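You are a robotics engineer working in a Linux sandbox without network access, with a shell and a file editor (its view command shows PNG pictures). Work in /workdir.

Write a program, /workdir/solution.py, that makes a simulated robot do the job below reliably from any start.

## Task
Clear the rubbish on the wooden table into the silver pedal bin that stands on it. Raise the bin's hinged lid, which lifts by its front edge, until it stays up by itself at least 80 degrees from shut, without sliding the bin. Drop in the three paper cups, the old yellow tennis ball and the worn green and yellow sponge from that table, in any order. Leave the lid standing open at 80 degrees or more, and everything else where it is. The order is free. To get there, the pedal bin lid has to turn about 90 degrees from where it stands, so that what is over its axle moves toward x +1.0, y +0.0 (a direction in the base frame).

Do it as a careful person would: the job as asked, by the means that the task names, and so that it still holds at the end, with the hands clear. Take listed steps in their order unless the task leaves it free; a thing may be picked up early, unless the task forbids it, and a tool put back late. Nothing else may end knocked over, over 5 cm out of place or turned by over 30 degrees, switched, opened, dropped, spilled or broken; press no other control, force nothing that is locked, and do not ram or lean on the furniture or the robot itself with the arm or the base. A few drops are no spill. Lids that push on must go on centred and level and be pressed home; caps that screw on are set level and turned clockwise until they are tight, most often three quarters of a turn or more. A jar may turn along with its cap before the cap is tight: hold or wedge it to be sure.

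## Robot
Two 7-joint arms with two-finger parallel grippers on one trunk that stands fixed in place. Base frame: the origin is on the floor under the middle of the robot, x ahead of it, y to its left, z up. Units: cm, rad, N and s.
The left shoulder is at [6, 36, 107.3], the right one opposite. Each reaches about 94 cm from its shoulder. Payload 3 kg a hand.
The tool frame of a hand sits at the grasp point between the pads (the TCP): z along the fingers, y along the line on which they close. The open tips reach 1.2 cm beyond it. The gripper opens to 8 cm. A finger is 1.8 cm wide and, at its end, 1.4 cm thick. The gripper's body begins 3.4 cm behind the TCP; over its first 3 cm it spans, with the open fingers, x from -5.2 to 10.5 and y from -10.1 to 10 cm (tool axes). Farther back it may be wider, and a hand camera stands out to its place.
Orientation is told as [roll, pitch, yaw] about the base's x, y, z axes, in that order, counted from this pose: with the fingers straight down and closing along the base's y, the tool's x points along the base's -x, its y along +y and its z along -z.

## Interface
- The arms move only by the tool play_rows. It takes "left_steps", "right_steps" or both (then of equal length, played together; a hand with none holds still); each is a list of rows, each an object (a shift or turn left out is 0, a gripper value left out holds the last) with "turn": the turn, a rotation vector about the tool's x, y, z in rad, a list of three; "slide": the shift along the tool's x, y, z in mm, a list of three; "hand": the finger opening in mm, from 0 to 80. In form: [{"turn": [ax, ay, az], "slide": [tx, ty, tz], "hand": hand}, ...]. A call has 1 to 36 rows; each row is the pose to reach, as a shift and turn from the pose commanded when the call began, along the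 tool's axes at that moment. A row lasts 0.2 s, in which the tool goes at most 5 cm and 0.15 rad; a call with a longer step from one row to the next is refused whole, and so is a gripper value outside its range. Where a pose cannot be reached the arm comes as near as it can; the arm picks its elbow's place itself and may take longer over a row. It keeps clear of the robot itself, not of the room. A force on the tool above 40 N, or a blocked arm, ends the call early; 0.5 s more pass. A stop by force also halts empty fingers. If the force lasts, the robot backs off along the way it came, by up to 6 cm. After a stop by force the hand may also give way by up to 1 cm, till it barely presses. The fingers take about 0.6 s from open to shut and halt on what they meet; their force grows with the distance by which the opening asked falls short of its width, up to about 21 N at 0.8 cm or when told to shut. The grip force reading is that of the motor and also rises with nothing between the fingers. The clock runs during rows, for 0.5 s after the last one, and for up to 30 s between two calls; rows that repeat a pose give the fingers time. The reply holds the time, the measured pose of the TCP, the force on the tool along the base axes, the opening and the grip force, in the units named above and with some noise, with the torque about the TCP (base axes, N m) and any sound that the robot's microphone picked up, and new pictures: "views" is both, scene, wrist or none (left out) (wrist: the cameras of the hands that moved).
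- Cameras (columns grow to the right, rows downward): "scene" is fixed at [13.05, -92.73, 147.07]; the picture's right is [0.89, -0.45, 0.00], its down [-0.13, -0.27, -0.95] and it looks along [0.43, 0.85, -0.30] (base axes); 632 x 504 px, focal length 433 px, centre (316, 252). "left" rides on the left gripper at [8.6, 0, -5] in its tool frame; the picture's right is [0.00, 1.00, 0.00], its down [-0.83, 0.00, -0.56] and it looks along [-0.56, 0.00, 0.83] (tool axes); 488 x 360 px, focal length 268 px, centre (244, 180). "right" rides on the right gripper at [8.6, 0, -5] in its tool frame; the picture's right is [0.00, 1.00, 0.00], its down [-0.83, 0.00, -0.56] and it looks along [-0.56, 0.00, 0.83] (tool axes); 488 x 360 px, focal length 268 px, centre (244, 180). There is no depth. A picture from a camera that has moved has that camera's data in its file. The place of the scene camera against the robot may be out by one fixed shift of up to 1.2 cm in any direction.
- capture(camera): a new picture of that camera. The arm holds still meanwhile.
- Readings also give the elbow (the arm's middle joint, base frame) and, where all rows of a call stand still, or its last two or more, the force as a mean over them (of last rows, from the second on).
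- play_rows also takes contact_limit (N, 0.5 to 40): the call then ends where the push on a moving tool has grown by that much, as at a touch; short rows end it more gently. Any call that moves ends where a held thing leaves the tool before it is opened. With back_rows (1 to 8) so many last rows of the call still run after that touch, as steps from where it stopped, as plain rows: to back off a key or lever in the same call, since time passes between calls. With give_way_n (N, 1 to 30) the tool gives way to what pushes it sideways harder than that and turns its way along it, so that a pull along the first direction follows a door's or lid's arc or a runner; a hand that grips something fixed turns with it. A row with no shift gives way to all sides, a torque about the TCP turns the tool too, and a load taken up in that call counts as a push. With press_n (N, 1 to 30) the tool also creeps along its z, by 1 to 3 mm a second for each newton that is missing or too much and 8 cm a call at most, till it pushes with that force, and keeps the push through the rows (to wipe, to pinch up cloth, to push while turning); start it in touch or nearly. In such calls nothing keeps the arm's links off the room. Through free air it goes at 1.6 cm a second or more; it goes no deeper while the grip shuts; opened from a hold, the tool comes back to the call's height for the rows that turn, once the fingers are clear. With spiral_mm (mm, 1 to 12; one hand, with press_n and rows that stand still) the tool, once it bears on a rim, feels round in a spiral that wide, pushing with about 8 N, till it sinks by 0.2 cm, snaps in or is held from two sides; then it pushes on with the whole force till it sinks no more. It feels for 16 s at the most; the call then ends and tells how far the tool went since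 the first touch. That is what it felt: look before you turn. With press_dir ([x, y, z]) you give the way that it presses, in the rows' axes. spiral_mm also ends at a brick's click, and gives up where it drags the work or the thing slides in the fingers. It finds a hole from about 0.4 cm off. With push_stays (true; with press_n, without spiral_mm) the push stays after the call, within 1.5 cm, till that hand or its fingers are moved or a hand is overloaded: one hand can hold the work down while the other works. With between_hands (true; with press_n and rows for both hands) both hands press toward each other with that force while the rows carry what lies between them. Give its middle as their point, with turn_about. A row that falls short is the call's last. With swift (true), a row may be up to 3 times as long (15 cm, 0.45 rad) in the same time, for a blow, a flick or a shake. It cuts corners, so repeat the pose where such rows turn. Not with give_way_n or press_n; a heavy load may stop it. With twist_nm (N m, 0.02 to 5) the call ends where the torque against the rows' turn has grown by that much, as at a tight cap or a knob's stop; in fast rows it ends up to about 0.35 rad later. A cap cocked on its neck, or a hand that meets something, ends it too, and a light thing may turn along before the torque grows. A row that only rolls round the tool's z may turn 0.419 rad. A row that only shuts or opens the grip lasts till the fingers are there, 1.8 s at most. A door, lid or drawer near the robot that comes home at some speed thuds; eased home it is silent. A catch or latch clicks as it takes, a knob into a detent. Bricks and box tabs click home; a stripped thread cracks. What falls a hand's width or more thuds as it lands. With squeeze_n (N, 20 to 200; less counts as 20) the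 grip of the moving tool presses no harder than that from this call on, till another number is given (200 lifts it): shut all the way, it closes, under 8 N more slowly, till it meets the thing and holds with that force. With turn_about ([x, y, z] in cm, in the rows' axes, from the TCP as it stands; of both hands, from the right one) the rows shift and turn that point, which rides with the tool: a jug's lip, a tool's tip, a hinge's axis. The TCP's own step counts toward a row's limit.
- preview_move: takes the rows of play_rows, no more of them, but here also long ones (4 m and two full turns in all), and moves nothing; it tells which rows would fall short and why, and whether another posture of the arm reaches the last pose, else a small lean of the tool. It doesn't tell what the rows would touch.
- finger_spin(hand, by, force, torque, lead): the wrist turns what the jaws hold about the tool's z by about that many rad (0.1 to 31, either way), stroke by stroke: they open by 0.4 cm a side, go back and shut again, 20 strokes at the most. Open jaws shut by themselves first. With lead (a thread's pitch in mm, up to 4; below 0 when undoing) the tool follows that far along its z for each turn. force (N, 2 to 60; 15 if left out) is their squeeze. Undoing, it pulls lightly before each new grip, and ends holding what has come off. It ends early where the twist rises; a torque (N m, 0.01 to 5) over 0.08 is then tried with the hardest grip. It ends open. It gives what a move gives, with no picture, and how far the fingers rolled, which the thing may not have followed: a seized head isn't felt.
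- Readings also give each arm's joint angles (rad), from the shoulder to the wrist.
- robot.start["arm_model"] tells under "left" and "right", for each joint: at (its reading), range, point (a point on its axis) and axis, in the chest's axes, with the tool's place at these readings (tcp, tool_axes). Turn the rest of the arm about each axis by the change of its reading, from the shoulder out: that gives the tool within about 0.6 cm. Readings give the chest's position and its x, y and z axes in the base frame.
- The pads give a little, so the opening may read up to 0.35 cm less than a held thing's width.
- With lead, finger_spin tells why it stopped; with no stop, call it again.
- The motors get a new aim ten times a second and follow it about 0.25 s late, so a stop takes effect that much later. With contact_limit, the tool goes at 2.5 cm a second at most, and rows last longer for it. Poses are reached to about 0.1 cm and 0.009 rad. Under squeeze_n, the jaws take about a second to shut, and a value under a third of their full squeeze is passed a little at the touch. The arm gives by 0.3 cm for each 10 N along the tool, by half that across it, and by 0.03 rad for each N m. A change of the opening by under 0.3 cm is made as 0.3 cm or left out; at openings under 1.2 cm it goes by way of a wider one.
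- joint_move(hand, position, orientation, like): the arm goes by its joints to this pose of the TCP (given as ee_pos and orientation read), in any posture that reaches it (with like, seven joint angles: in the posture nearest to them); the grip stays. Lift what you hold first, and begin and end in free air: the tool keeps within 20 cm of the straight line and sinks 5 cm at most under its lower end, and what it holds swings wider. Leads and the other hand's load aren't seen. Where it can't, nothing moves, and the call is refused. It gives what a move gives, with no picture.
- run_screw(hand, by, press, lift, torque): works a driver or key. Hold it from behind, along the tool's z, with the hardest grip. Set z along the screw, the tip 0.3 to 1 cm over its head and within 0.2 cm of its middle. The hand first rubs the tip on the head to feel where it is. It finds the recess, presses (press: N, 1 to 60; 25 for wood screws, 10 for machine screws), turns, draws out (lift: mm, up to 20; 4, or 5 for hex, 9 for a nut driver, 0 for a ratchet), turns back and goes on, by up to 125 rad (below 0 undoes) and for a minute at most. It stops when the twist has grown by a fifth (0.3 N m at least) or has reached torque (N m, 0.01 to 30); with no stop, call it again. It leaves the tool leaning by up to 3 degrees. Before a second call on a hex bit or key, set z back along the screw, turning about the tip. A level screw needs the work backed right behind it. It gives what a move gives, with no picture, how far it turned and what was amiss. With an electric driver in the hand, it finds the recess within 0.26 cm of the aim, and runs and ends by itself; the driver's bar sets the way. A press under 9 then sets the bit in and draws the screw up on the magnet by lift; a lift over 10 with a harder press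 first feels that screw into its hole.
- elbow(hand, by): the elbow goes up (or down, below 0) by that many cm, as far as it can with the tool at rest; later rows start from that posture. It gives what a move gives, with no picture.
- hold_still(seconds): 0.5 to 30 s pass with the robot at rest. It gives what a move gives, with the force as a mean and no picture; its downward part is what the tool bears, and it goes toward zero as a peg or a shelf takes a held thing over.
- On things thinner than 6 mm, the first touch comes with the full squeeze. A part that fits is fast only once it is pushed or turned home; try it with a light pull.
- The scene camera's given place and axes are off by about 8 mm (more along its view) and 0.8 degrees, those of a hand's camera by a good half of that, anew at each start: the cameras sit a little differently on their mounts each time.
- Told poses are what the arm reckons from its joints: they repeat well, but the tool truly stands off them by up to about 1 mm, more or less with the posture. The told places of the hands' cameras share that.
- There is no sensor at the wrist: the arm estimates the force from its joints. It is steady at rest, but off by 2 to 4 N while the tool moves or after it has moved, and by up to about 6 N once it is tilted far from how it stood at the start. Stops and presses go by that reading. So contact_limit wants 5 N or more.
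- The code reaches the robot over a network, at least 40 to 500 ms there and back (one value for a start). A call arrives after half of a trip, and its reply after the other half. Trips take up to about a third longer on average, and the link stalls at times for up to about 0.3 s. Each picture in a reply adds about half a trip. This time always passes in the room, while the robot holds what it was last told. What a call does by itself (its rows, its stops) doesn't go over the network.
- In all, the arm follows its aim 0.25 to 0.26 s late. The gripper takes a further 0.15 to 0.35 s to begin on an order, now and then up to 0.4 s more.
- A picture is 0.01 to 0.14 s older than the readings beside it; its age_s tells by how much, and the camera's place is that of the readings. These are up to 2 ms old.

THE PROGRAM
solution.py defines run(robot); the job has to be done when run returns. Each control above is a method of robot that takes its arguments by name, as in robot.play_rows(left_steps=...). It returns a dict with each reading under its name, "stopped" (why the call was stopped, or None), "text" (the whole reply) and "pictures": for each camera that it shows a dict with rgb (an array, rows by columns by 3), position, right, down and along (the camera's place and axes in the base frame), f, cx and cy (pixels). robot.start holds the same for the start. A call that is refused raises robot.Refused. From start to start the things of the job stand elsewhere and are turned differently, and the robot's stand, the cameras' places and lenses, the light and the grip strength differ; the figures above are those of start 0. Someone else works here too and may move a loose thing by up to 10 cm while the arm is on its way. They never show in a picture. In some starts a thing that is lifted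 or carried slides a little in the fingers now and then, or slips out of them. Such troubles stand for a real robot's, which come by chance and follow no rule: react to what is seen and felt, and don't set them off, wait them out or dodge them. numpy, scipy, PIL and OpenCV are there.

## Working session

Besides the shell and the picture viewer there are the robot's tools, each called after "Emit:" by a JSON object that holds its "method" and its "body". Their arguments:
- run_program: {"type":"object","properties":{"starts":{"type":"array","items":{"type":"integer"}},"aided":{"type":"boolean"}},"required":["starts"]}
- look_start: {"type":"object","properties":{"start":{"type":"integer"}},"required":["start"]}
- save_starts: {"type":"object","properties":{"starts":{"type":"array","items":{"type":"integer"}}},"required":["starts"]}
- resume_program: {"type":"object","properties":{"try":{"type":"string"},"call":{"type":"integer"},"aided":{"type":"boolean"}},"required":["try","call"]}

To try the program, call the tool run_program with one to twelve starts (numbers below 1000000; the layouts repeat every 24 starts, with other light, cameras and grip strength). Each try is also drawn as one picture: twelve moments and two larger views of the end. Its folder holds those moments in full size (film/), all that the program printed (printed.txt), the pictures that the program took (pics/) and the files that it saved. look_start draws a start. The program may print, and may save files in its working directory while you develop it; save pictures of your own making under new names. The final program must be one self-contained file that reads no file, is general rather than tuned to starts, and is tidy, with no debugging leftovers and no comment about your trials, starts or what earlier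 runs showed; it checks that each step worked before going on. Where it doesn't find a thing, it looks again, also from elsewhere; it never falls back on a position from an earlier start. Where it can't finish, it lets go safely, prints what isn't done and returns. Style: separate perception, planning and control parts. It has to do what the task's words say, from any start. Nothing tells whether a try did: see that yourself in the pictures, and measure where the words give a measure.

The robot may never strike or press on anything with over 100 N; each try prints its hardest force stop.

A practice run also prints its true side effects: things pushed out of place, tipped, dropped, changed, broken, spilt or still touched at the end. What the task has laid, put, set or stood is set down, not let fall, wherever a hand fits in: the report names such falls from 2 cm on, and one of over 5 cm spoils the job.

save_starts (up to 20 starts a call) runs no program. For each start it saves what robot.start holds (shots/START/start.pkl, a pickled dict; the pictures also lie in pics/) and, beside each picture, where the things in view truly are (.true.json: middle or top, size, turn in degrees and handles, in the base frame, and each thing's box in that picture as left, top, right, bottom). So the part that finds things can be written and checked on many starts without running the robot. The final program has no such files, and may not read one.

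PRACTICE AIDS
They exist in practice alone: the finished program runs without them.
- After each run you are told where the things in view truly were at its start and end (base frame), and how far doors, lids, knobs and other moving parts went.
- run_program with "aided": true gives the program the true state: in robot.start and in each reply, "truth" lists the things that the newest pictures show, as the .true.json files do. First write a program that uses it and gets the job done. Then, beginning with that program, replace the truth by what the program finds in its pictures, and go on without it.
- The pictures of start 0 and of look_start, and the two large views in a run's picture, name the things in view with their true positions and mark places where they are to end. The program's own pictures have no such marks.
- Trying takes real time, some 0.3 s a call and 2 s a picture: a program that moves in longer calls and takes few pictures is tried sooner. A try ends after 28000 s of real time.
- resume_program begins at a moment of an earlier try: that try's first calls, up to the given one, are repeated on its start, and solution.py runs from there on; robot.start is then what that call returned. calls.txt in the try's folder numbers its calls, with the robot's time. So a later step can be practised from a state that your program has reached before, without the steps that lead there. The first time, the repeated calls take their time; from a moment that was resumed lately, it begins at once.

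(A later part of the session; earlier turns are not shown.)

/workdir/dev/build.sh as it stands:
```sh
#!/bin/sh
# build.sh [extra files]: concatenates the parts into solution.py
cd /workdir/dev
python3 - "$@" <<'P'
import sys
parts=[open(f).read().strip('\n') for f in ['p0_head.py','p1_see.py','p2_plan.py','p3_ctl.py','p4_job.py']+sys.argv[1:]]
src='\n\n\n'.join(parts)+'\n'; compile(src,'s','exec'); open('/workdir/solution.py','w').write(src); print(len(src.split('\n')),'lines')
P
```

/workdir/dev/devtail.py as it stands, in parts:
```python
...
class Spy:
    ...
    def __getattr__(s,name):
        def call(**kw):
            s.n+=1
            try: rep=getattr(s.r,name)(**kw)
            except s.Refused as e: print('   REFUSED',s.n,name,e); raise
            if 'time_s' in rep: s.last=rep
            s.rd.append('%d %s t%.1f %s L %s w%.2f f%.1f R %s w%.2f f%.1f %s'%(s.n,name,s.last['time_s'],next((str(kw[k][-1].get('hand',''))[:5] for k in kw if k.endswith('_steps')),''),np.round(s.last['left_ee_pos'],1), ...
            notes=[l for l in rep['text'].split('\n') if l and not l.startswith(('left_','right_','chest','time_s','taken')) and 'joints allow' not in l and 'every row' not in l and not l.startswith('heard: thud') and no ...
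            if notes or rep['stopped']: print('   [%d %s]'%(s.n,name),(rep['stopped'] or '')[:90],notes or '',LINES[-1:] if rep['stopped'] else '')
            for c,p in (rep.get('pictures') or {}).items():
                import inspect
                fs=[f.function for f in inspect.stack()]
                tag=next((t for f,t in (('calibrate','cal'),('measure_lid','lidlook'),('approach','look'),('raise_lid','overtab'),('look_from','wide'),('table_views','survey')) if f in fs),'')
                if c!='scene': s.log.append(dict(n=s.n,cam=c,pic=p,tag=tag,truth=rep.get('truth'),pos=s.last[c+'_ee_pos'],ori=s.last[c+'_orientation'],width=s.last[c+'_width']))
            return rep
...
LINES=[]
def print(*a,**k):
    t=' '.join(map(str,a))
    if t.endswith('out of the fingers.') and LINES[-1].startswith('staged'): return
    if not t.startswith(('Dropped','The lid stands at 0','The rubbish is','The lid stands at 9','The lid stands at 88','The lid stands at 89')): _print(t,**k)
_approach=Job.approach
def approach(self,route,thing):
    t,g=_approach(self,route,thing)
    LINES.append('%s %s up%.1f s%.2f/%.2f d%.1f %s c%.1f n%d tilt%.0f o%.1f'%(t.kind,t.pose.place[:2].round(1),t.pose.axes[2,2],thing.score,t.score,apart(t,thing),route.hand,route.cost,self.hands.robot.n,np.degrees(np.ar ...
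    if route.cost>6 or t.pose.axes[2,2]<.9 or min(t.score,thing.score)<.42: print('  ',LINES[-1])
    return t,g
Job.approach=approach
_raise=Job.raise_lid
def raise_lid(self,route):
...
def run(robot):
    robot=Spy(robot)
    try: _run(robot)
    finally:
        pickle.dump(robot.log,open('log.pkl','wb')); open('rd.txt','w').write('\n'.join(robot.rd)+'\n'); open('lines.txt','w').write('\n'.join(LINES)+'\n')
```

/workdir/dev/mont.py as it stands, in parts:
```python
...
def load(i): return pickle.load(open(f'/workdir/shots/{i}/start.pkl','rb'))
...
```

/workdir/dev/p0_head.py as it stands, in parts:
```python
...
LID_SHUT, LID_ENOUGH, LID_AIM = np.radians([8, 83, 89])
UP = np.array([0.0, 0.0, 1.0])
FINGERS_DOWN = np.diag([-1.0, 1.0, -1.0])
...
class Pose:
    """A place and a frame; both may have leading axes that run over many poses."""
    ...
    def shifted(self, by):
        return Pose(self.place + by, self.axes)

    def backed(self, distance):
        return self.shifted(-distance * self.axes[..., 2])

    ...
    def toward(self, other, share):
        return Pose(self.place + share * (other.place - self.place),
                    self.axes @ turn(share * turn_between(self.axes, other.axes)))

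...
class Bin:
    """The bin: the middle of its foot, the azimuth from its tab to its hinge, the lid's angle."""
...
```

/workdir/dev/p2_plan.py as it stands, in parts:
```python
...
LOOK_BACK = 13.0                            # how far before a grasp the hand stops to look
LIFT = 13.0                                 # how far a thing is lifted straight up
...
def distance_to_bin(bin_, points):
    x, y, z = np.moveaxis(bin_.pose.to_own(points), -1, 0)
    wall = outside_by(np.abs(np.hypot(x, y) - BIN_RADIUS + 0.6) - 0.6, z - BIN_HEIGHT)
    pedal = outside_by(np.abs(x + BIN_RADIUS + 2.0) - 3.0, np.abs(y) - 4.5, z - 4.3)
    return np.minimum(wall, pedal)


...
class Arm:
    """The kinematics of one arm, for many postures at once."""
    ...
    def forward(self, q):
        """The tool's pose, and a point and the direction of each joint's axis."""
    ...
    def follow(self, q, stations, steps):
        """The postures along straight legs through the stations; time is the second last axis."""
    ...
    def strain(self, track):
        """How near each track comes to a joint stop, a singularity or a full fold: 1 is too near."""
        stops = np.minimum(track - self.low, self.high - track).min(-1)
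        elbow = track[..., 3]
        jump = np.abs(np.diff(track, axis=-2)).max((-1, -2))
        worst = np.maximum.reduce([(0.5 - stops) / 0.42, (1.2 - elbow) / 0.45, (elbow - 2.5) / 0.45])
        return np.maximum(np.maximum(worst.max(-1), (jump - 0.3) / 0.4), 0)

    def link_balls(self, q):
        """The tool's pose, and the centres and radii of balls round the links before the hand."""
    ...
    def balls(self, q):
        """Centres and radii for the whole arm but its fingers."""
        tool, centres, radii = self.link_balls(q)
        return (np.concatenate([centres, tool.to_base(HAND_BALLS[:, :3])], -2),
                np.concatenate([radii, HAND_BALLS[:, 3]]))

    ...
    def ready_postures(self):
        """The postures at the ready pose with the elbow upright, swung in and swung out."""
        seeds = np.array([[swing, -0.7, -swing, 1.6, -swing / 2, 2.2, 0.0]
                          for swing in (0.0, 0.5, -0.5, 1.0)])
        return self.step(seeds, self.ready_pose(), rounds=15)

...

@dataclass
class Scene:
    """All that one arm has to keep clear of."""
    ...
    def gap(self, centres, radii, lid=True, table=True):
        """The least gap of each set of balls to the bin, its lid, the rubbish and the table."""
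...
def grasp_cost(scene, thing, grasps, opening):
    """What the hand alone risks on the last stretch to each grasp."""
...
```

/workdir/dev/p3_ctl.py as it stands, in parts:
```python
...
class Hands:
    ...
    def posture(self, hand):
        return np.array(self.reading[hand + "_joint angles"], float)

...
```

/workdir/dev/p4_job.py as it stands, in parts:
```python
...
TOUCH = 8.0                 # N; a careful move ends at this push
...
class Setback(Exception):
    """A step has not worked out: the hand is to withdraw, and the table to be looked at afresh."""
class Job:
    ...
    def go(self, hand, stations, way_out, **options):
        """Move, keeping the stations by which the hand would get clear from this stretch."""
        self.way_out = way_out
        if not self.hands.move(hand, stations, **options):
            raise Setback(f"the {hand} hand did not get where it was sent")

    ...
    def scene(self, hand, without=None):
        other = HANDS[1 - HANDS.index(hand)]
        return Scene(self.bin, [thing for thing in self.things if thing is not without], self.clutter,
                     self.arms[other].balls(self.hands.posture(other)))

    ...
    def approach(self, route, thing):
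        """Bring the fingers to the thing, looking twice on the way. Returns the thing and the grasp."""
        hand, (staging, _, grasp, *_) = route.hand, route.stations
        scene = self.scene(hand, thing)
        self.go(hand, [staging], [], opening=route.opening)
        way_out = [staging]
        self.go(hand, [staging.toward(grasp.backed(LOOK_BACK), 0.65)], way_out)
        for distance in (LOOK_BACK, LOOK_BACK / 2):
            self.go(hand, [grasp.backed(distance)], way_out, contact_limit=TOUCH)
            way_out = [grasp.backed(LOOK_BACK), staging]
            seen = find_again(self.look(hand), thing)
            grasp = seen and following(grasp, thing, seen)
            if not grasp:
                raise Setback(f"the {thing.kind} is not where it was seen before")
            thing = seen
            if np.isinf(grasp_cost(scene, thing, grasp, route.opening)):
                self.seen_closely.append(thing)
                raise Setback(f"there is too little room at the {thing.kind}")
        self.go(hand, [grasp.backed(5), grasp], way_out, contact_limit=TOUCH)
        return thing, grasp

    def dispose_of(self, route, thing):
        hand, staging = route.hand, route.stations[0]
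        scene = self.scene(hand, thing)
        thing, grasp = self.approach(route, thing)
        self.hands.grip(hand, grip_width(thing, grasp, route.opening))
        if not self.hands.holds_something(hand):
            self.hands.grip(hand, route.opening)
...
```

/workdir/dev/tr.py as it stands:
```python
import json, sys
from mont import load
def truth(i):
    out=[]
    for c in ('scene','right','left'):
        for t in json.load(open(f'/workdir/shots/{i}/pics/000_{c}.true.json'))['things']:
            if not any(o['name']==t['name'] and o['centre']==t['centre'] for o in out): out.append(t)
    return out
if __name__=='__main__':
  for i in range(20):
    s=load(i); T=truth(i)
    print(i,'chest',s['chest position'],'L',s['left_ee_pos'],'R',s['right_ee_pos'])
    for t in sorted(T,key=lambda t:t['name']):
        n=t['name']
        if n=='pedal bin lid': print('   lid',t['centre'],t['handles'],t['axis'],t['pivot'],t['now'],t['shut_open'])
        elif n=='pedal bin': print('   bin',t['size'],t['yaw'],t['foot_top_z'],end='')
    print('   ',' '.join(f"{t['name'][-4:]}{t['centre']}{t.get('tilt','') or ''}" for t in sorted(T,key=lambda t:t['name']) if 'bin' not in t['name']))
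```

```bash
cd /workdir/dev; cat t8.py; cat tp.py | head -40; cat > g1.py <<'E'
import pickle
for f in ('p0_head.py','p1_see.py','p2_plan.py'): exec(open(f).read())
from tr import load
s=pickle.load(open('../runs/024_start73/state.pkl','rb'))
print(s.keys())
s0=load(1)
arm=Arm('left',s0)
q=np.array(s['left_joint angles'])
tool,c,r=arm.link_balls(q)
print(tool.place, s['left_ee_pos'])
b=Bin(np.array([65.0,10.5,76]),0.,LID_AIM)
for ci,ri,d in zip(c,r,distance_to_bin(b,c)-r): print(ci.round(1),ri,d.round(1))
t,p,d=arm.forward(q); print(p.round(1)); print(d.round(2))
c,r=arm.balls(q); print((distance_to_bin(b,c)-r).round(1))
print(arm.ready_postures().round(2))
E
python3 g1.py; grep -i "bin" ../runs/023_start73/printed.txt | head
```

```text
from t5 import *
import os
def prep(name,L):
    f='/workdir/dev/cache2_%s.pkl'%name
    if os.path.exists(f): return pickle.load(open(f,'rb'))
    M=mounts(L) if not any(l['tag']=='cal' for l in L) else {h:(find_mount([View(l['pic'],toolpose(l),l['width'],Calibration()) for l in L if l['cam']==h and l['tag']=='cal']),0) for h in HANDS}
    M={h:(M[h][0],find_wood(View(l['pic'],toolpose(l),l['width'],Calibration()))) for h in HANDS for l in [[l for l in L if l['cam']==h and l['tag']=='survey'][0]]}
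    vs=[view(l,M) for l in L if l['tag']=='survey'][:2]; vl=[view(l,M) for l in L if l['tag']=='lidlook']
    b,s=find_bin(vs); b2,s=refind_bin(vs+vl[:2],b,2.5,0.03)
    r=(M,b2.foot,b2.heading); pickle.dump(r,open(f,'wb')); return r
if __name__=='__main__':
  T=[]
  for name,L in logs(sys.argv[1]):
    M,foot,hd=prep(name,L); b2=Bin(foot,hd); tb=truth_bin(name)
    l=[l for l in L if l['tag']=='overtab'][0]; v=view(l,M)
    b3,s=refind_bin([v],b2,2.5); print(name,(b2.foot-tb)[:2],(b3.foot-tb)[:2],s.round(2),M[l['cam']][0])
    im=cv2.resize(l['pic']['rgb'],None,fx=2,fy=2)
    for b,col in ((b3,(255,0,0)),(Bin(tb,0.),(0,255,0))):
      for parts,pose in ((BIN_PARTS,b.pose),(LID_PARTS,b.lid())):
        for p in parts:
          for q in outline(v.project(pose.to_base(p.points))[0])[0]: cv2.circle(im,tuple(np.int32(2*q+1)),1,col,-1)
    T.append(im[:560,170:810])
  grid(T[:9],3)
def spots_in_sight(v,b):
    spots = block(np.arange(5, 105, 1.5), np.arange(-100, 100, 1.5), [0])
    spots = spots[np.hypot(spots[:, 0], np.abs(spots[:, 1]) - 30) < 104]
    return spots[in_sight(v, b, on_table(spots, 3.0))]
import sys,time
exec(open('p0_head.py').read()); exec(open('p2_plan.py').read())
from tr import truth, load
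class TrueClutter:
    def __init__(s,foot): s.f=foot
    def distance(s,P):
        x,y,z=np.moveaxis(P-s.f,-1,0)
        return np.minimum.reduce([outside_by(abs(x+1)-11,abs(y+55)-17,z-16),outside_by(abs(x-12)-17,abs(y-62)-24,z-7),38-x])
def things_of(T):
    out=[]
    for t in T:
        n=t['name']
        if n=='paper cup':
            ax=np.eye(3)
            out.append(Thing('cup',Pose(np.array(t['centre']),ax)))
        elif n=='tennis ball': out.append(Thing('ball',Pose(np.array(t['centre']),np.eye(3))))
        elif n=='sponge':
            C=np.array(t['corners'])[:,:2]; e=[C[1]-C[0],C[2]-C[1]]; e=max(e,key=np.linalg.norm)
            out.append(Thing('sponge',Pose(np.array(t['centre']),turn(azimuth_of(e)*UP))))
    return out
def bin_of(T):
    b=[t for t in T if t['name']=='pedal bin'][0]
    return Bin(np.array([*b['centre'][:2],TABLE_Z]),0.0)
def describe(r):
    g=r.stations[2]; z=g.axes[:,2]
    return f"{r.hand[0]} c{r.cost:.1f} tilt{np.degrees(np.arccos(-z[2])):.0f} sw{r.posture[0]:.1f}"
if __name__=='__main__':
  np.set_printoptions(precision=2,suppress=True,linewidth=170)
  for i in map(int,sys.argv[1:]):
    s=load(i); T=truth(i); things=things_of(T); b=bin_of(T)
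    arms={h:Arm(h,s) for h in HANDS}
    if i==0: print(arms['left'].ready_postures(),arms['right'].ready_postures(),arms['left'].forward(arms['left'].ready_postures())[1][:,3])
    oth={h:arms[o].balls(arms[o].ready_postures()[0]) for h,o in (HANDS,HANDS[::-1])}
    t0=time.time()
    L=[plan_lid(arms[h],Scene(b,things,TrueClutter(b.foot),oth[h])) for h in HANDS]
    print(i,b.foot[:2],'lid',[r and round(r.cost,1) for r in L],'%.1fs'%(time.time()-t0))
    b.lid_angle=LID_AIM
    for t in sorted(things,key=lambda t:t.pose.place[0]):
        t0=time.time(); things=[x for x in things if x is not t]
        R=[plan_disposal(arms[h],Scene(b,things,TrueClutter(b.foot),oth[h]),t) for h in HANDS]
dict_keys(['stopped', 'text', 'time_s', 'left_ee_pos', 'left_orientation', 'left_contact_force', 'left_wrist_torque', 'left_width', 'left_finger_force', 'left_joint angles', 'left_elbow', 'right_ee_pos', 'right_orientation', 'right_contact_force', 'right_wrist_torque', 'right_width', 'right_finger_force', 'right_joint angles', 'right_elbow', "left joints allow a turn about the tool's z of", 'the left forearm leant on something, up to 20 N', 'chest position', 'chest axes', 'stops so far', 'stopped in row 2 (left hand)', 'truth', 'arm_model'])
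[67.06170452 36.00905467 95.78018632] [67.02, 36.09, 95.76]
[  9.5  30.5 121.7] 6.5 41.3
[ 13.   25.1 136.1] 6.5 42.3
[ 20.7  19.6 132.2] 6.8 32.5
[ 21.4  30.9 136.3] 6.8 37.2
[ 32.1  24.5 134.4] 6.3 27.1
[ 36.9  26.  129.6] 6.0 21.3
[ 42.   22.6 123.5] 5.0 13.8
[ 47.6  21.4 117.2] 4.5 5.9
[ 53.9  23.2 111. ] 5.8 -1.4
[ 53.6  30.  112.8] 5.8 4.5
[[  6.   36.  107.3]
 [  6.   36.  107.3]
 [ 13.   25.1 136.1]
 [ 21.   25.3 134.3]
 [ 53.6  31.  113.1]
 [ 53.6  31.  113.1]
 [ 64.7  33.5 105.2]]
[[ 0.    0.   -1.  ]
 [ 0.84  0.54  0.  ]
 [-0.22  0.35 -0.91]
 [ 0.06  0.94  0.34]
 [-0.69 -0.21  0.69]
 [-0.04  0.97  0.25]
 [-0.24 -0.25  0.94]]
[41.3 42.3 32.5 37.2 27.1 21.3 13.8  5.9 -1.4  4.5 13.4 11.7 10.2  8.9
  7.8  6.9  6.3 15.5  7.6 11.8  9.5  7.5  5.9  4.9 11.1  4.3  5.8 14.3
 17.1  4.7  3.9  4.3  6.2]
[[-0.   -0.68 -0.    1.74 -0.    2.08  0.  ]
 [ 0.47 -0.71 -0.2   1.73 -0.15  2.1   0.24]
 [-0.47 -0.71  0.2   1.73  0.15  2.1  -0.24]
 [ 0.7  -0.74 -0.28  1.73 -0.22  2.13  0.37]]
```

```bash
cd /workdir/dev; cat >> g1.py <<'E'
print('----',arm.low,arm.high)
ax=Rotation.from_euler('xyz',s['left_orientation']).as_matrix()@FINGERS_DOWN
st=[Pose(np.array(p),ax) for p in ([64,38.5,124.6],[65.6,36.7,106.9],[66.4,35.6,97.4],[67.02,36.09,95.76],np.array([67.02,36.09,95.76])+11*ax[:,2])]
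R=arm.ready_postures()
tr=arm.follow(R,[Pose(np.tile(p.place,(4,1)),np.tile(p.axes,(4,1,1))) for p in st],[8,4,2,1,2])
for k in range(4):
    print(k,tr[k,14].round(2),'gap',[(distance_to_bin(b,arm.balls(tr[k,j])[0])-arm.balls(tr[k,j])[1]).min().round(1) for j in (7,11,13,14,16)],arm.strain(tr[k]))
print(q)
E
python3 g1.py | sed -n '/----/,$p'; cat ../runs/023_start73/printed.txt | cut -c1-260
```

```text
---- [-2.86234 -1.72788 -2.86234  0.10472 -2.86234 -0.57596 -3.64774] [2.86234 1.72788 2.86234 3.03687 2.86234 3.12414 2.07694]
0 [ 0.34  0.25 -0.32  2.14 -0.37  0.56 -1.75] gap [np.float64(19.7), np.float64(6.5), np.float64(3.1), np.float64(2.7), np.float64(3.2)] 0.0
1 [ 0.86  0.35 -0.85  2.15 -0.03  0.52 -1.98] gap [np.float64(19.7), np.float64(6.5), np.float64(0.9), np.float64(0.0), np.float64(-0.9)] 0.020099922656565822
2 [-0.11  0.24  0.14  2.13 -0.55  0.6  -1.63] gap [np.float64(19.7), np.float64(6.5), np.float64(3.8), np.float64(3.9), np.float64(4.6)] 0.0
3 [ 2.18 -0.48 -2.07  2.08 -1.01  0.83 -1.36] gap [np.float64(19.7), np.float64(6.5), np.float64(3.8), np.float64(3.9), np.float64(4.6)] 0.0
[ 1.002  0.422 -0.984  2.15   0.133  0.527 -2.089]
Setback: staged stop at [ 32.  16. 123.].
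   [81 play_rows] stopped in row 2 (right hand): the force on the tool changed by as much as was asked; the   ['cup [ 70.5 -18.3] up1.0 s0.81/0.67 d0.6 right c1.2 n75 tilt5 o4.5']
Setback: staged stop at [ 63. -21. 122.].
   [139 play_rows] stopped in row 2 (left hand): the force on the tool changed by as much as was asked; the c  ['cup [72.9 37.2] up1.0 s0.75/0.87 d0.7 left c4.4 n132 tilt30 o4.5']
Setback: staged stop at [ 57.  26. 125.].
   [208 play_rows] stopped in row 2 (left hand): the arm was blocked; the commanded pose is now the measured  ['the left forearm leant on something, up to 20 N'] ['sponge [36.  23.5] up1.0 s0.86/0.98 d0.1 left c2.2 n189 tilt20 o8.0']
Setback: the left hand did not get where it was sent.
Setback: there is too little room at the ball.
```

```bash
cd /workdir/dev; cat >> g1.py <<'E'
print('====')
for n in (8,16,40,100):
    tr=arm.follow(R,[Pose(np.tile(p.place,(4,1)),np.tile(p.axes,(4,1,1))) for p in st[:4]],[n,n//2,2,1])
    print(n,tr[1,-1].round(2),tr[3,-1].round(2),'staging',tr[3,n-1].round(2))
print(tr[3,::8].round(2))
E
python3 g1.py | sed -n '/====/,$p'
```

```text
====
8 [ 0.86  0.35 -0.85  2.15 -0.03  0.52 -1.98] [ 2.18 -0.48 -2.07  2.08 -1.01  0.83 -1.36] staging [ 1.48 -0.36 -1.23  1.77 -0.67  1.35 -1.73]
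16 [ 0.84  0.35 -0.83  2.15 -0.05  0.52 -1.97] [ 2.18 -0.48 -2.07  2.08 -1.01  0.83 -1.36] staging [ 1.48 -0.36 -1.23  1.77 -0.66  1.35 -1.74]
40 [ 0.83  0.34 -0.81  2.15 -0.06  0.52 -1.96] [ 2.18 -0.48 -2.07  2.08 -1.01  0.84 -1.36] staging [ 1.47 -0.35 -1.23  1.77 -0.66  1.35 -1.74]
100 [ 0.83  0.34 -0.81  2.15 -0.07  0.52 -1.95] [ 2.17 -0.49 -2.06  2.08 -1.01  0.84 -1.36] staging [ 1.47 -0.35 -1.23  1.77 -0.66  1.35 -1.74]
[[ 0.71 -0.74 -0.29  1.73 -0.23  2.12  0.35]
 [ 0.78 -0.71 -0.34  1.74 -0.29  2.09  0.19]
 [ 0.84 -0.68 -0.39  1.76 -0.34  2.05  0.03]
 [ 0.89 -0.65 -0.45  1.77 -0.4   2.01 -0.14]
 [ 0.95 -0.63 -0.51  1.78 -0.45  1.96 -0.31]
 [ 1.   -0.6  -0.57  1.79 -0.49  1.91 -0.48]
 [ 1.05 -0.57 -0.63  1.79 -0.54  1.85 -0.64]
 [ 1.1  -0.54 -0.7   1.8  -0.58  1.78 -0.81]
 [ 1.16 -0.51 -0.77  1.8  -0.61  1.71 -0.98]
 [ 1.21 -0.48 -0.85  1.8  -0.64  1.63 -1.15]
 [ 1.27 -0.44 -0.94  1.8  -0.66  1.55 -1.32]
 [ 1.34 -0.41 -1.05  1.79 -0.67  1.47 -1.49]
 [ 1.43 -0.37 -1.17  1.78 -0.66  1.38 -1.67]
 [ 1.48 -0.35 -1.24  1.81 -0.67  1.31 -1.72]
 [ 1.49 -0.35 -1.28  1.87 -0.68  1.24 -1.7 ]
 [ 1.52 -0.33 -1.33  1.93 -0.68  1.17 -1.68]
 [ 1.56 -0.31 -1.4   1.97 -0.68  1.1  -1.66]
 [ 1.64 -0.29 -1.49  2.01 -0.69  1.03 -1.64]
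 [ 1.74 -0.29 -1.61  2.05 -0.71  0.97 -1.6 ]
 [ 2.17 -0.49 -2.06  2.08 -1.01  0.84 -1.36]]
```

```bash
cd /workdir/dev; cat > probe.py <<'E'
def run(robot):
    r=robot.start
    print(r['left_joint angles'],r['left_ee_pos'],r['left_orientation'])
E
./build.sh probe.py
```

```text
1323 lines
```

Emit:
{"method": "resume_program", "body": {"try": "023_start73", "call": 204}}

```text
start 73: the program ran to its end; ended at 607 s after 0 calls; force stops 0; side effects: none; picture: runs/025_start73/film.png
truly, at the start (base frame, cm): pedal bin lid middle [64.9, 10.0, 112.3], turned to -0.0 degrees (shut 0.0, open 94.0); paper cup middle [70.5, -18.7, 81.6], turned 103.0 degrees; pedal bin middle [65.0, 10.0, 93.2], turned -90.0 degrees; paper cup middle [72.9, 37.2, 81.6], turned 85.0 degrees; paper cup middle [83.8, -1.3, 81.6], turned 84.0 degrees; tennis ball middle [84.6, 35.8, 79.3], turned 122.0 degrees; sponge middle [36.2, 23.2, 77.6]
truly, at the end (base frame, cm): pedal bin lid middle [78.6, 10.0, 123.5], turned to 88.5 degrees (shut 0.0, open 94.0); paper cup middle [68.2, 13.8, 84.0], turned 116.0 degrees; pedal bin middle [65.0, 10.0, 93.2], turned -90.0 degrees; paper cup middle [73.1, 35.6, 81.6], turned 66.0 degrees; tennis ball middle [84.6, 35.8, 79.3], turned 122.0 degrees; sponge middle [64.6, 7.9, 91.3]
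truly, parts that move: pedal bin lid turns from 0 (shut) to 94 (open) degrees: -0 at the start, -0 to 88.5 on the way, 88.5 at the end; pedal turns from 0 (shut) to 6 (open) degrees: -0 at the start, -0 to -0 on the way, -0 at the end; table box left latch turns from 0 (shut) to 150 (open) degrees: 148 at the start, 148 to 148 on the way, 148 at the end; table box carry handle turns from 0 (shut) to 92 (open) degrees: -0 at the start, -0 to -0 on the way, -0 at the end
[1.349, -0.271, -1.161, 1.789, -0.569, 1.292, -1.784] [63.98, 38.54, 124.59] [0.096, 0.347, -2.058]
```

```bash
cd /workdir/dev; cat >> g1.py <<'E'
print('####')
def sv(q):
    tool, points, directions = arm.forward(q)
    swing = np.cross(directions, tool.place[..., None, :] - points) / 100
    J=np.concatenate([swing, directions], -1)
    return np.linalg.svd(J,compute_uv=False)[...,-1]
tr=arm.follow(R,[Pose(np.tile(p.place,(4,1)),np.tile(p.axes,(4,1,1))) for p in st[:4]],[8,4,2,1])
np.set_printoptions(linewidth=170,suppress=True)
print(sv(tr).round(3))
q0=np.array([1.349, -0.271, -1.161, 1.789, -0.569, 1.292, -1.784])
print(arm.follow(q0,st[1:4],[8,4,1]).round(2))
E
python3 g1.py | sed -n '/####/,$p'
```

```text
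####
[[0.171 0.174 0.176 0.177 0.177 0.176 0.174 0.169 0.177 0.183 0.187 0.188 0.187 0.184 0.182]
 [0.17  0.171 0.172 0.17  0.164 0.155 0.139 0.116 0.118 0.115 0.109 0.105 0.108 0.121 0.13 ]
 [0.17  0.172 0.173 0.173 0.174 0.174 0.173 0.171 0.181 0.189 0.195 0.2   0.204 0.206 0.205]
 [0.169 0.169 0.168 0.163 0.154 0.14  0.119 0.09  0.088 0.08  0.067 0.07  0.097 0.127 0.139]]
[[ 1.35 -0.26 -1.18  1.84 -0.57  1.24 -1.77]
 [ 1.36 -0.25 -1.2   1.88 -0.57  1.19 -1.76]
 [ 1.38 -0.23 -1.24  1.93 -0.56  1.13 -1.75]
 [ 1.4  -0.2  -1.28  1.97 -0.55  1.07 -1.75]
 [ 1.43 -0.15 -1.34  2.   -0.51  1.   -1.75]
 [ 1.49 -0.08 -1.42  2.04 -0.45  0.93 -1.78]
 [ 1.43  0.15 -1.43  2.09 -0.15  0.8  -1.97]
 [ 1.38  0.19 -1.38  2.11 -0.12  0.76 -1.98]
 [ 1.29  0.25 -1.29  2.13 -0.05  0.71 -2.01]
 [ 1.22  0.3  -1.22  2.14  0.02  0.66 -2.04]
 [ 1.16  0.35 -1.15  2.16  0.07  0.61 -2.07]
 [ 1.1   0.4  -1.08  2.16  0.13  0.56 -2.09]
 [ 1.03  0.44 -1.01  2.15  0.17  0.53 -2.12]]
```

```bash
cd /workdir/dev; for f in p1_see p2_plan p3_ctl p4_job; do cp $f.py ${f%%_*}_v3.py; done
python3 - <<'E'
import re
p=open('p2_plan.py').read()
old='''        elbow = track[..., 3]
        jump = np.abs(np.diff(track, axis=-2)).max((-1, -2))
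        worst = np.maximum.reduce([(0.5 - stops) / 0.42, (1.2 - elbow) / 0.45, (elbow - 2.5) / 0.45])
'''
new='''        elbow, shoulder = track[..., 3], np.hypot(track[..., 1], np.cos(track[..., 2]))
        jump = np.abs(np.diff(track, axis=-2)).max((-1, -2))
        worst = np.maximum.reduce([(0.5 - stops) / 0.42, (1.2 - elbow) / 0.45, (elbow - 2.5) / 0.45,
                                   (0.7 - shoulder) / 0.33])
'''
assert old in p; p=p.replace(old,new)
old='''@dataclass
class Route:'''
new='''def links_stay_clear(arm, scene, posture, stations):
    """Whether the arm's links touch nothing on the way from this posture through the stations."""
    _, centres, radii = arm.link_balls(arm.follow(posture, stations, [4] * len(stations)))
    return scene.gap(centres, radii).min() > 0


@dataclass
class Route:'''
assert old in p; p=p.replace(old,new)
open('p2_plan.py','w').write(p)
p=open('p4_job.py').read()
old='''        way_out = [staging]
        self.go(hand, [staging.toward(grasp.backed(LOOK_BACK), 0.65)], way_out)
'''
new='''        self.check_room(scene, route, thing, grasp)
        way_out = [staging]
        self.go(hand, [staging.toward(grasp.backed(LOOK_BACK), 0.65)], way_out)
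'''
assert old in p; p=p.replace(old,new)
old='''            thing = seen
            if np.isinf(grasp_cost(scene, thing, grasp, route.opening)):
                self.seen_closely.append(thing)
                raise Setback(f"there is too little room at the {thing.kind}")
        self.go(hand, [grasp.backed(5), grasp], way_out, contact_limit=TOUCH)
        return thing, grasp
'''
new='''            thing = seen
            self.check_room(scene, route, thing, grasp, distance)
        self.go(hand, [grasp.backed(5), grasp], way_out, contact_limit=TOUCH)
        return thing, grasp

    def check_room(self, scene, route, thing, grasp, distance=LOOK_BACK):
        """Make sure that the hand and the arm, as it really stands, have room for the rest of the pick."""
        stations = [grasp.backed(distance), grasp, grasp.shifted(LIFT * UP), route.stations[0]]
        if (np.isinf(grasp_cost(scene, thing, grasp, route.opening))
                or not links_stay_clear(self.arms[route.hand], scene, self.hands.posture(route.hand), stations)):
            self.seen_closely.append(thing)
            raise Setback(f"there is too little room at the {thing.kind}")
'''
assert old in p; p=p.replace(old,new)
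open('p4_job.py','w').write(p)
p=open('devtail.py').read()
p=p.replace("""            notes=[l for l""","""            if 'time_s' in rep: s.q.append((s.n,name,rep['left_joint angles'],rep['right_joint angles']))
            notes=[l for l""").replace("s.rd=[]","s.rd=[]; s.q=[]")
p=p.replace("""    t,g=_approach(self,route,thing)
""","""    t,g=_approach(self,route,thing)
    arm=self.arms[route.hand]; tr=arm.follow(route.posture,route.stations[:3],[8,7,2]); q=self.hands.posture(route.hand); sc=self.scene(route.hand,thing)
    gp=lambda q:sc.gap(*arm.link_balls(q)[1:])
    dq='dq%.2f gap%.1f/%.1f sh%.2f sw%.1f'%(np.abs(tr[-1]-q).max(),gp(tr[-1]),gp(q),np.hypot(tr[:,1],np.cos(tr[:,2])).min(),route.posture[0]); LINES.append('POST '+dq)
    if np.abs(tr[-1]-q).max()>.3 or gp(q)<1.5: print('  ',thing.kind,dq)
""")
p=p.replace("pickle.dump(robot.log,","pickle.dump(robot.q,open('q.pkl','wb')); pickle.dump(robot.log,")
open('devtail.py','w').write(p)
E
./build.sh devtail.py; python3 tp.py $(seq 0 19) 2>&1 | tail -130 | cut -c1-150 | awk 'NR>0' | tr '\n' '|' | cut -c1-7000
```

```text
1383 lines
[[-0.   -0.68 -0.    1.74 -0.    2.08  0.  ]| [ 0.47 -0.71 -0.2   1.73 -0.15  2.1   0.24]| [-0.47 -0.71  0.2   1.73  0.15  2.1  -0.24]| [ 0.7  -0.74 -0.28  1.73 -0.22  2.13  0.37]] [[ 0.   -0.68 -0.    1.74  0.    2.08 -0.  ]| [ 0.47 -0.71 -0.2   1.73 -0.15  2.1   0.24]| [-0.47 -0.71  0.2   1.73  0.15  2.1  -0.24]| [ 0.7  -0.74 -0.28  1.73 -0.22  2.13  0.37]] [[ -7.3   36.01 137.09]| [ -5.99  43.96 136.58]| [ -6.    28.06 136.58]| [ -4.3   47.81 135.92]]|0 [ 75. -10.] lid [np.float64(2.8), np.float64(0.7)] 2.6s|     sponge [47.1 26.5] ['l c2.3 tilt0 sw0.5', 'r c1.1 tilt10 sw0.7'] 1.1s|     cup [60.1 23.6] ['l c1.6 tilt5 sw-0.5', 'r c0.8 tilt11 sw0.7'] 1.2s|     cup [ 65.1 -37.1] ['l c6.2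 tilt30 sw0.7', 'r c0.7 tilt5 sw0.5'] 1.2s|     ball [78.4 22.4] ['l c1.8 tilt10 sw0.7', 'r c7.2 tilt44 sw0.7'] 1.1s|     cup [ 79.7 -35.8] [None, 'r c0.9 tilt5 sw-0.5'] 0.7s|1 [65. 10.] lid [np.float64(0.7), np.float64(0.7)] 2.4s|     sponge [36.2 23.2] ['l c2.1 tilt20 sw-0.0', 'r c1.2 tilt10 sw0.0'] 1.2s|     cup [ 70.5 -18.7] ['l c1.3 tilt21 sw0.5', 'r c0.7 tilt5 sw-0.5'] 1.3s|     cup [72.9 37.2] ['l c1.0 tilt5 sw-0.5', None] 0.7s|     cup [83.8 -1.3] [None, 'r c4.1 tilt40 sw-0.5'] 0.7s|     ball [84.6 35.8] ['l c0.8 tilt10 sw-0.5', None] 0.6s|2 [ 60. -15.] lid [np.float64(0.9), np.float64(1.7)] 2.5s|     sponge [32.9 12.4] ['l c2.2 tilt20 sw0.5', 'r c0.8 tilt0 sw0.5'] 1.3s|     cup [49.3 12.9] ['l c1.3 tilt5 sw-0.5', 'r c0.6 tilt5 sw0.0'] 1.6s|     cup [ 51. -34.] ['l c5.8 tilt5 sw-0.0', 'r c0.6 tilt11 sw0.7'] 1.3s|     ball [72.4  7.6] ['l c1.1 tilt10 sw-0.5', 'r c1.8 tilt30 sw0.7'] 1.1s|     cup [ 84.  -34.6] [None, 'r c1.1 tilt21 sw0.7'] 0.7s|3 [65. -5.] lid [np.float64(0.7), np.float64(0.5)] 2.7s|     sponge [33.7  2.9] ['l c1.1 tilt10 sw0.0', 'r c0.8 tilt0 sw0.5'] 1.2s|     cup [ 50.8 -29.8] ['l c0.6 tilt11 sw0.5', 'r c0.8 tilt5 sw-0.0'] 1.3s|     cup [51.3 20.8] ['l c1.1 tilt5 sw-0.5', 'r c0.5 tilt5 sw0.7'] 1.3s|     ball [66.3 27.5] ['l c1.0 tilt10 sw0.7', 'r c5.2 tilt28 sw-0.0'] 1.1s|     cup [ 84.8 -32.5] [None, 'r c0.6 tilt11 sw-0.0'] 0.9s|4 [65.  5.] lid [np.float64(0.5), np.float64(0.7)] 2.7s|     sponge [31.3 34.8] ['l c3.3 tilt30 sw-0.5', 'r c8.0 tilt20 sw0.5'] 1.3s|     cup [52.4 35.5] ['l c0.7 tilt5 sw-0.5', 'r c1.3 tilt21 sw0.0'] 1.3s|     cup [ 54.2 -26. ] ['l c0.6 tilt11 sw-0.0', 'r c0.6 tilt5 sw0.5'] 1.2s|     cup [ 84.4 -21.2] [None, 'r c0.7 tilt11 sw-0.5'] 0.7s|     ball [85.3 35.9] ['l c1.4 tilt14 sw-0.0', None] 0.6s|5 [70. -5.] lid [np.float64(0.7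), np.float64(0.5)] 2.5s|     sponge [38.2 -9.7] ['l c1.1 tilt0 sw0.0', 'r c1.0 tilt10 sw-0.0'] 1.2s|     cup [ 56.7 -30.5] ['l c1.2 tilt21 sw0.0', 'r c0.7 tilt5 sw0.7'] 1.6s|     cup [61.2 23.6] ['l c1.0 tilt5 sw-0.5', 'r c0.8 tilt21 sw0.7'] 1.3s|     cup [ 85.6 -32.6] [None, 'r c0.8 tilt5 sw-0.0'] 0.7s|     ball [87.4 16.1] ['l c2.6 tilt31 sw0.0', None] 0.6s|6 [70. 10.] lid [np.float64(0.5), np.float64(1.3)] 2.4s|     sponge [38.9 24.5] ['l c2.4 tilt10 sw0.7', 'r c1.2 tilt10 sw0.5'] 1.2s|     cup [55.6 40.3] ['l c0.6 tilt5 sw0.5', 'r c4.7 tilt50 sw-0.5'] 1.3s|     cup [ 61.2 -10.7] ['l c0.5 tilt5 sw0.5', 'r c1.1 tilt5 sw-0.5'] 1.2s|     cup [83.8 -9.9] [None, 'r c1.8 tilt21 sw-0.5'] 0.8s|     ball [84.  29.1] ['l c2.1 tilt40 sw-0.0', None] 0.6s|7 [60. -5.] lid [np.float64(0.6), np.float64(0.7)] 2.6s|     sponge [37.7  2.4] ['l c1.1 tilt10 sw0.7', 'r c0.8 tilt10 sw0.5'] 1.3s|     cup [50.6 27.3] ['l c0.6 tilt5 sw-0.5', 'r c0.6 tilt11 sw0.5'] 1.4s|     cup [ 54.8 -27.4] ['l c1.3 tilt11 sw0.5', 'r c0.5 tilt5 sw-0.5'] 1.4s|     ball [75.1 13.4] ['l c1.7 tilt30 sw-0.0', None] 1.3s|     cup [ 76.2 -28.5] [None, 'r c1.2 tilt11 sw-0.5'] 0.6s|8 [65.  0.] lid [np.float64(0.6), np.float64(0.6)] 2.3s|     sponge [33.4 19.1] ['l c1.7 tilt20 sw0.7', 'r c0.9 tilt10 sw-0.0'] 1.2s|     cup [ 54.4 -20.9] ['l c0.5 tilt5 sw0.5', 'r c0.6 tilt5 sw-0.5'] 1.2s|     cup [55.2 21.5] ['l c0.8 tilt5 sw-0.5', 'r c0.5 tilt5 sw0.5'] 1.2s|     ball [66.8 18.3] ['l c2.6 tilt22 sw0.7', None] 0.9s|     cup [ 75.3 -22.3] [None, 'r c1.9 tilt11 sw-0.5'] 0.8s|9 [70.  5.] lid [np.float64(0.5), np.float64(0.7)] 2.4s|     sponge [38.3 27.8] ['l c2.1 tilt10 sw0.7', 'r c1.1 tilt10 sw0.7'] 1.3s|     cup [ 56.9 -24. ] ['l c0.6 tilt11 sw0.5', 'r c0.8 tilt5 sw0.7'] 1.3s|     cup [57.9 40.6] ['l c0.7 tilt5 sw0.5', 'r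 c3.3 tilt30 sw0.5'] 1.3s|     ball [78.  38.7] ['l c1.3 tilt22 sw-0.5', None] 0.6s|     cup [ 84.6 -22.2] [None, 'r c0.8 tilt11 sw-0.5'] 0.8s|10 [60. -5.] lid [np.float64(0.6), np.float64(0.7)] 2.4s|     sponge [29.1  2.4] ['l c1.1 tilt20 sw-0.0', 'r c0.8 tilt10 sw-0.0'] 1.2s|     cup [ 46.2 -29.5] ['l c0.5 tilt11 sw0.5', 'r c1.3 tilt5 sw0.7'] 1.3s|     cup [60.3 26.6] ['l c1.3 tilt5 sw-0.5', 'r c0.9 tilt21 sw0.5'] 1.3s|     ball [81.1 14.8] ['l c1.0 tilt20 sw-0.5', None] 0.9s|     cup [ 85.4 -34. ] [None, 'r c0.5 tilt11 sw-0.0'] 0.6s|11 [60. -5.] lid [np.float64(0.6), np.float64(0.7)] 2.4s|     sponge [28.9 -0.1] ['l c0.9 tilt10 sw0.7', 'r c1.0 tilt10 sw0.7'] 1.3s|     ball [46.3 31.6] ['l c1.5 tilt0 sw0.7', 'r c0.9 tilt10 sw0.5'] 1.3s|     cup [ 51.7 -25.2] ['l c0.8 tilt21 sw-0.0', 'r c0.6 tilt5 sw-0.5'] 1.3s|     cup [52.2 15.3] ['l c0.7 tilt5 sw-0.5', 'r c0.6 tilt11 sw0.5'] 1.3s|     cup [ 67.  -28.6] [None, 'r c1.2 tilt5 sw-0.5'] 1.2s|12 [65.  0.] lid [np.float64(0.6), np.float64(0.6)] 2.6s|     sponge [28.4 34.1] ['l c5.9 tilt40 sw-0.5', None] 1.2s|     cup [50.5 38.5] ['l c0.9 tilt5 sw0.0', 'r c1.6 tilt30 sw-0.0'] 1.3s|     cup [ 60.2 -24.1] ['l c0.8 tilt11 sw0.5', 'r c0.5 tilt5 sw-0.0'] 1.3s|     ball [68.6 20.1] ['l c2.1 tilt22 sw0.7', None] 0.9s|     cup [ 72.4 -22.8] [None, 'r c1.4 tilt5 sw-0.5'] 1.0s|13 [75.  5.] lid [np.float64(0.6), np.float64(2.6)] 2.4s|     sponge [53.8 11.8] ['l c8.2 tilt40 sw0.7', 'r c9.1 tilt20 sw0.0'] 0.4s|     ball [61.4 41. ] ['l c1.0 tilt0 sw0.5', None] 1.0s|     cup [ 61.5 -26.2] ['l c1.1 tilt21 sw-0.0', 'r c1.0 tilt5 sw0.5'] 1.3s|     cup [ 76.  -21.3] ['l c12.0 tilt50 sw0.7', 'r c1.0 tilt5 sw0.5'] 1.3s|     cup [87.4 28.7] ['l c1.3 tilt21 sw-0.5', None] 0.7s|14 [ 65. -10.] lid [np.float64(0.7), np.float64(0.7)] 3.0s|     sponge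 [53.6 25.7] ['l c1.6 tilt10 sw-0.5', 'r c5.8 tilt0 sw0.5'] 1.6s|     cup [54.2 10.6] ['l c0.9 tilt5 sw-0.5', 'r c0.5 tilt5 sw0.7'] 1.5s|     cup [ 56.1 -31.8] ['l c2.0 tilt21 sw0.7', 'r c1.1 tilt5 sw0.7'] 1.2s|     ball [70.1 13.5] ['l c1.1 tilt0 sw-0.5', 'r c2.2 tilt41 sw0.7'] 1.2s|     cup [ 88.9 -28. ] [None, 'r c2.4 tilt40 sw0.7'] 0.7s|15 [65.  0.] lid [np.float64(0.6), np.float64(0.6)] 2.5s|     ball [52.7 38.1] ['l c0.7 tilt0 sw0.5', 'r c4.2 tilt36 sw0.7'] 1.2s|     cup [ 58.2 -29.7] ['l c1.0 tilt21 sw0.5', 'r c0.5 tilt5 sw0.5'] 1.3s|     sponge [59.7 22. ] ['l c1.9 tilt0 sw-0.5', 'r c13.5 tilt0 sw0.5'] 0.4s|     cup [71.9 28.6] ['l c1.1 tilt5 sw-0.5', None] 1.0s|     cup [ 81.2 -26. ] [None, 'r c0.6 tilt5 sw-0.0'] 0.6s|16 [60. -5.] lid [np.float64(0.6), np.float64(0.7)] 2.4s|     sponge [ 34.4 -14.3] ['l c0.8 tilt0 sw-0.0', 'r c1.8 tilt10 sw0.0'] 1.2s|     cup [46.1 33.6] ['l
```

```bash
cd /workdir/dev; python3 - <<'E'
p=open('p4_job.py').read()
old='''            thing = seen
            self.check_room'''
new='''            thing = seen
            self.seen_closely.append(thing)
            self.check_room'''
assert old in p; p=p.replace(old,new)
old='''stations)):
            self.seen_closely.append(thing)
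'''
new='''stations)):
'''
assert old in p; p=p.replace(old,new)
open('p4_job.py','w').write(p)
E
./build.sh devtail.py
```

```text
1383 lines
```

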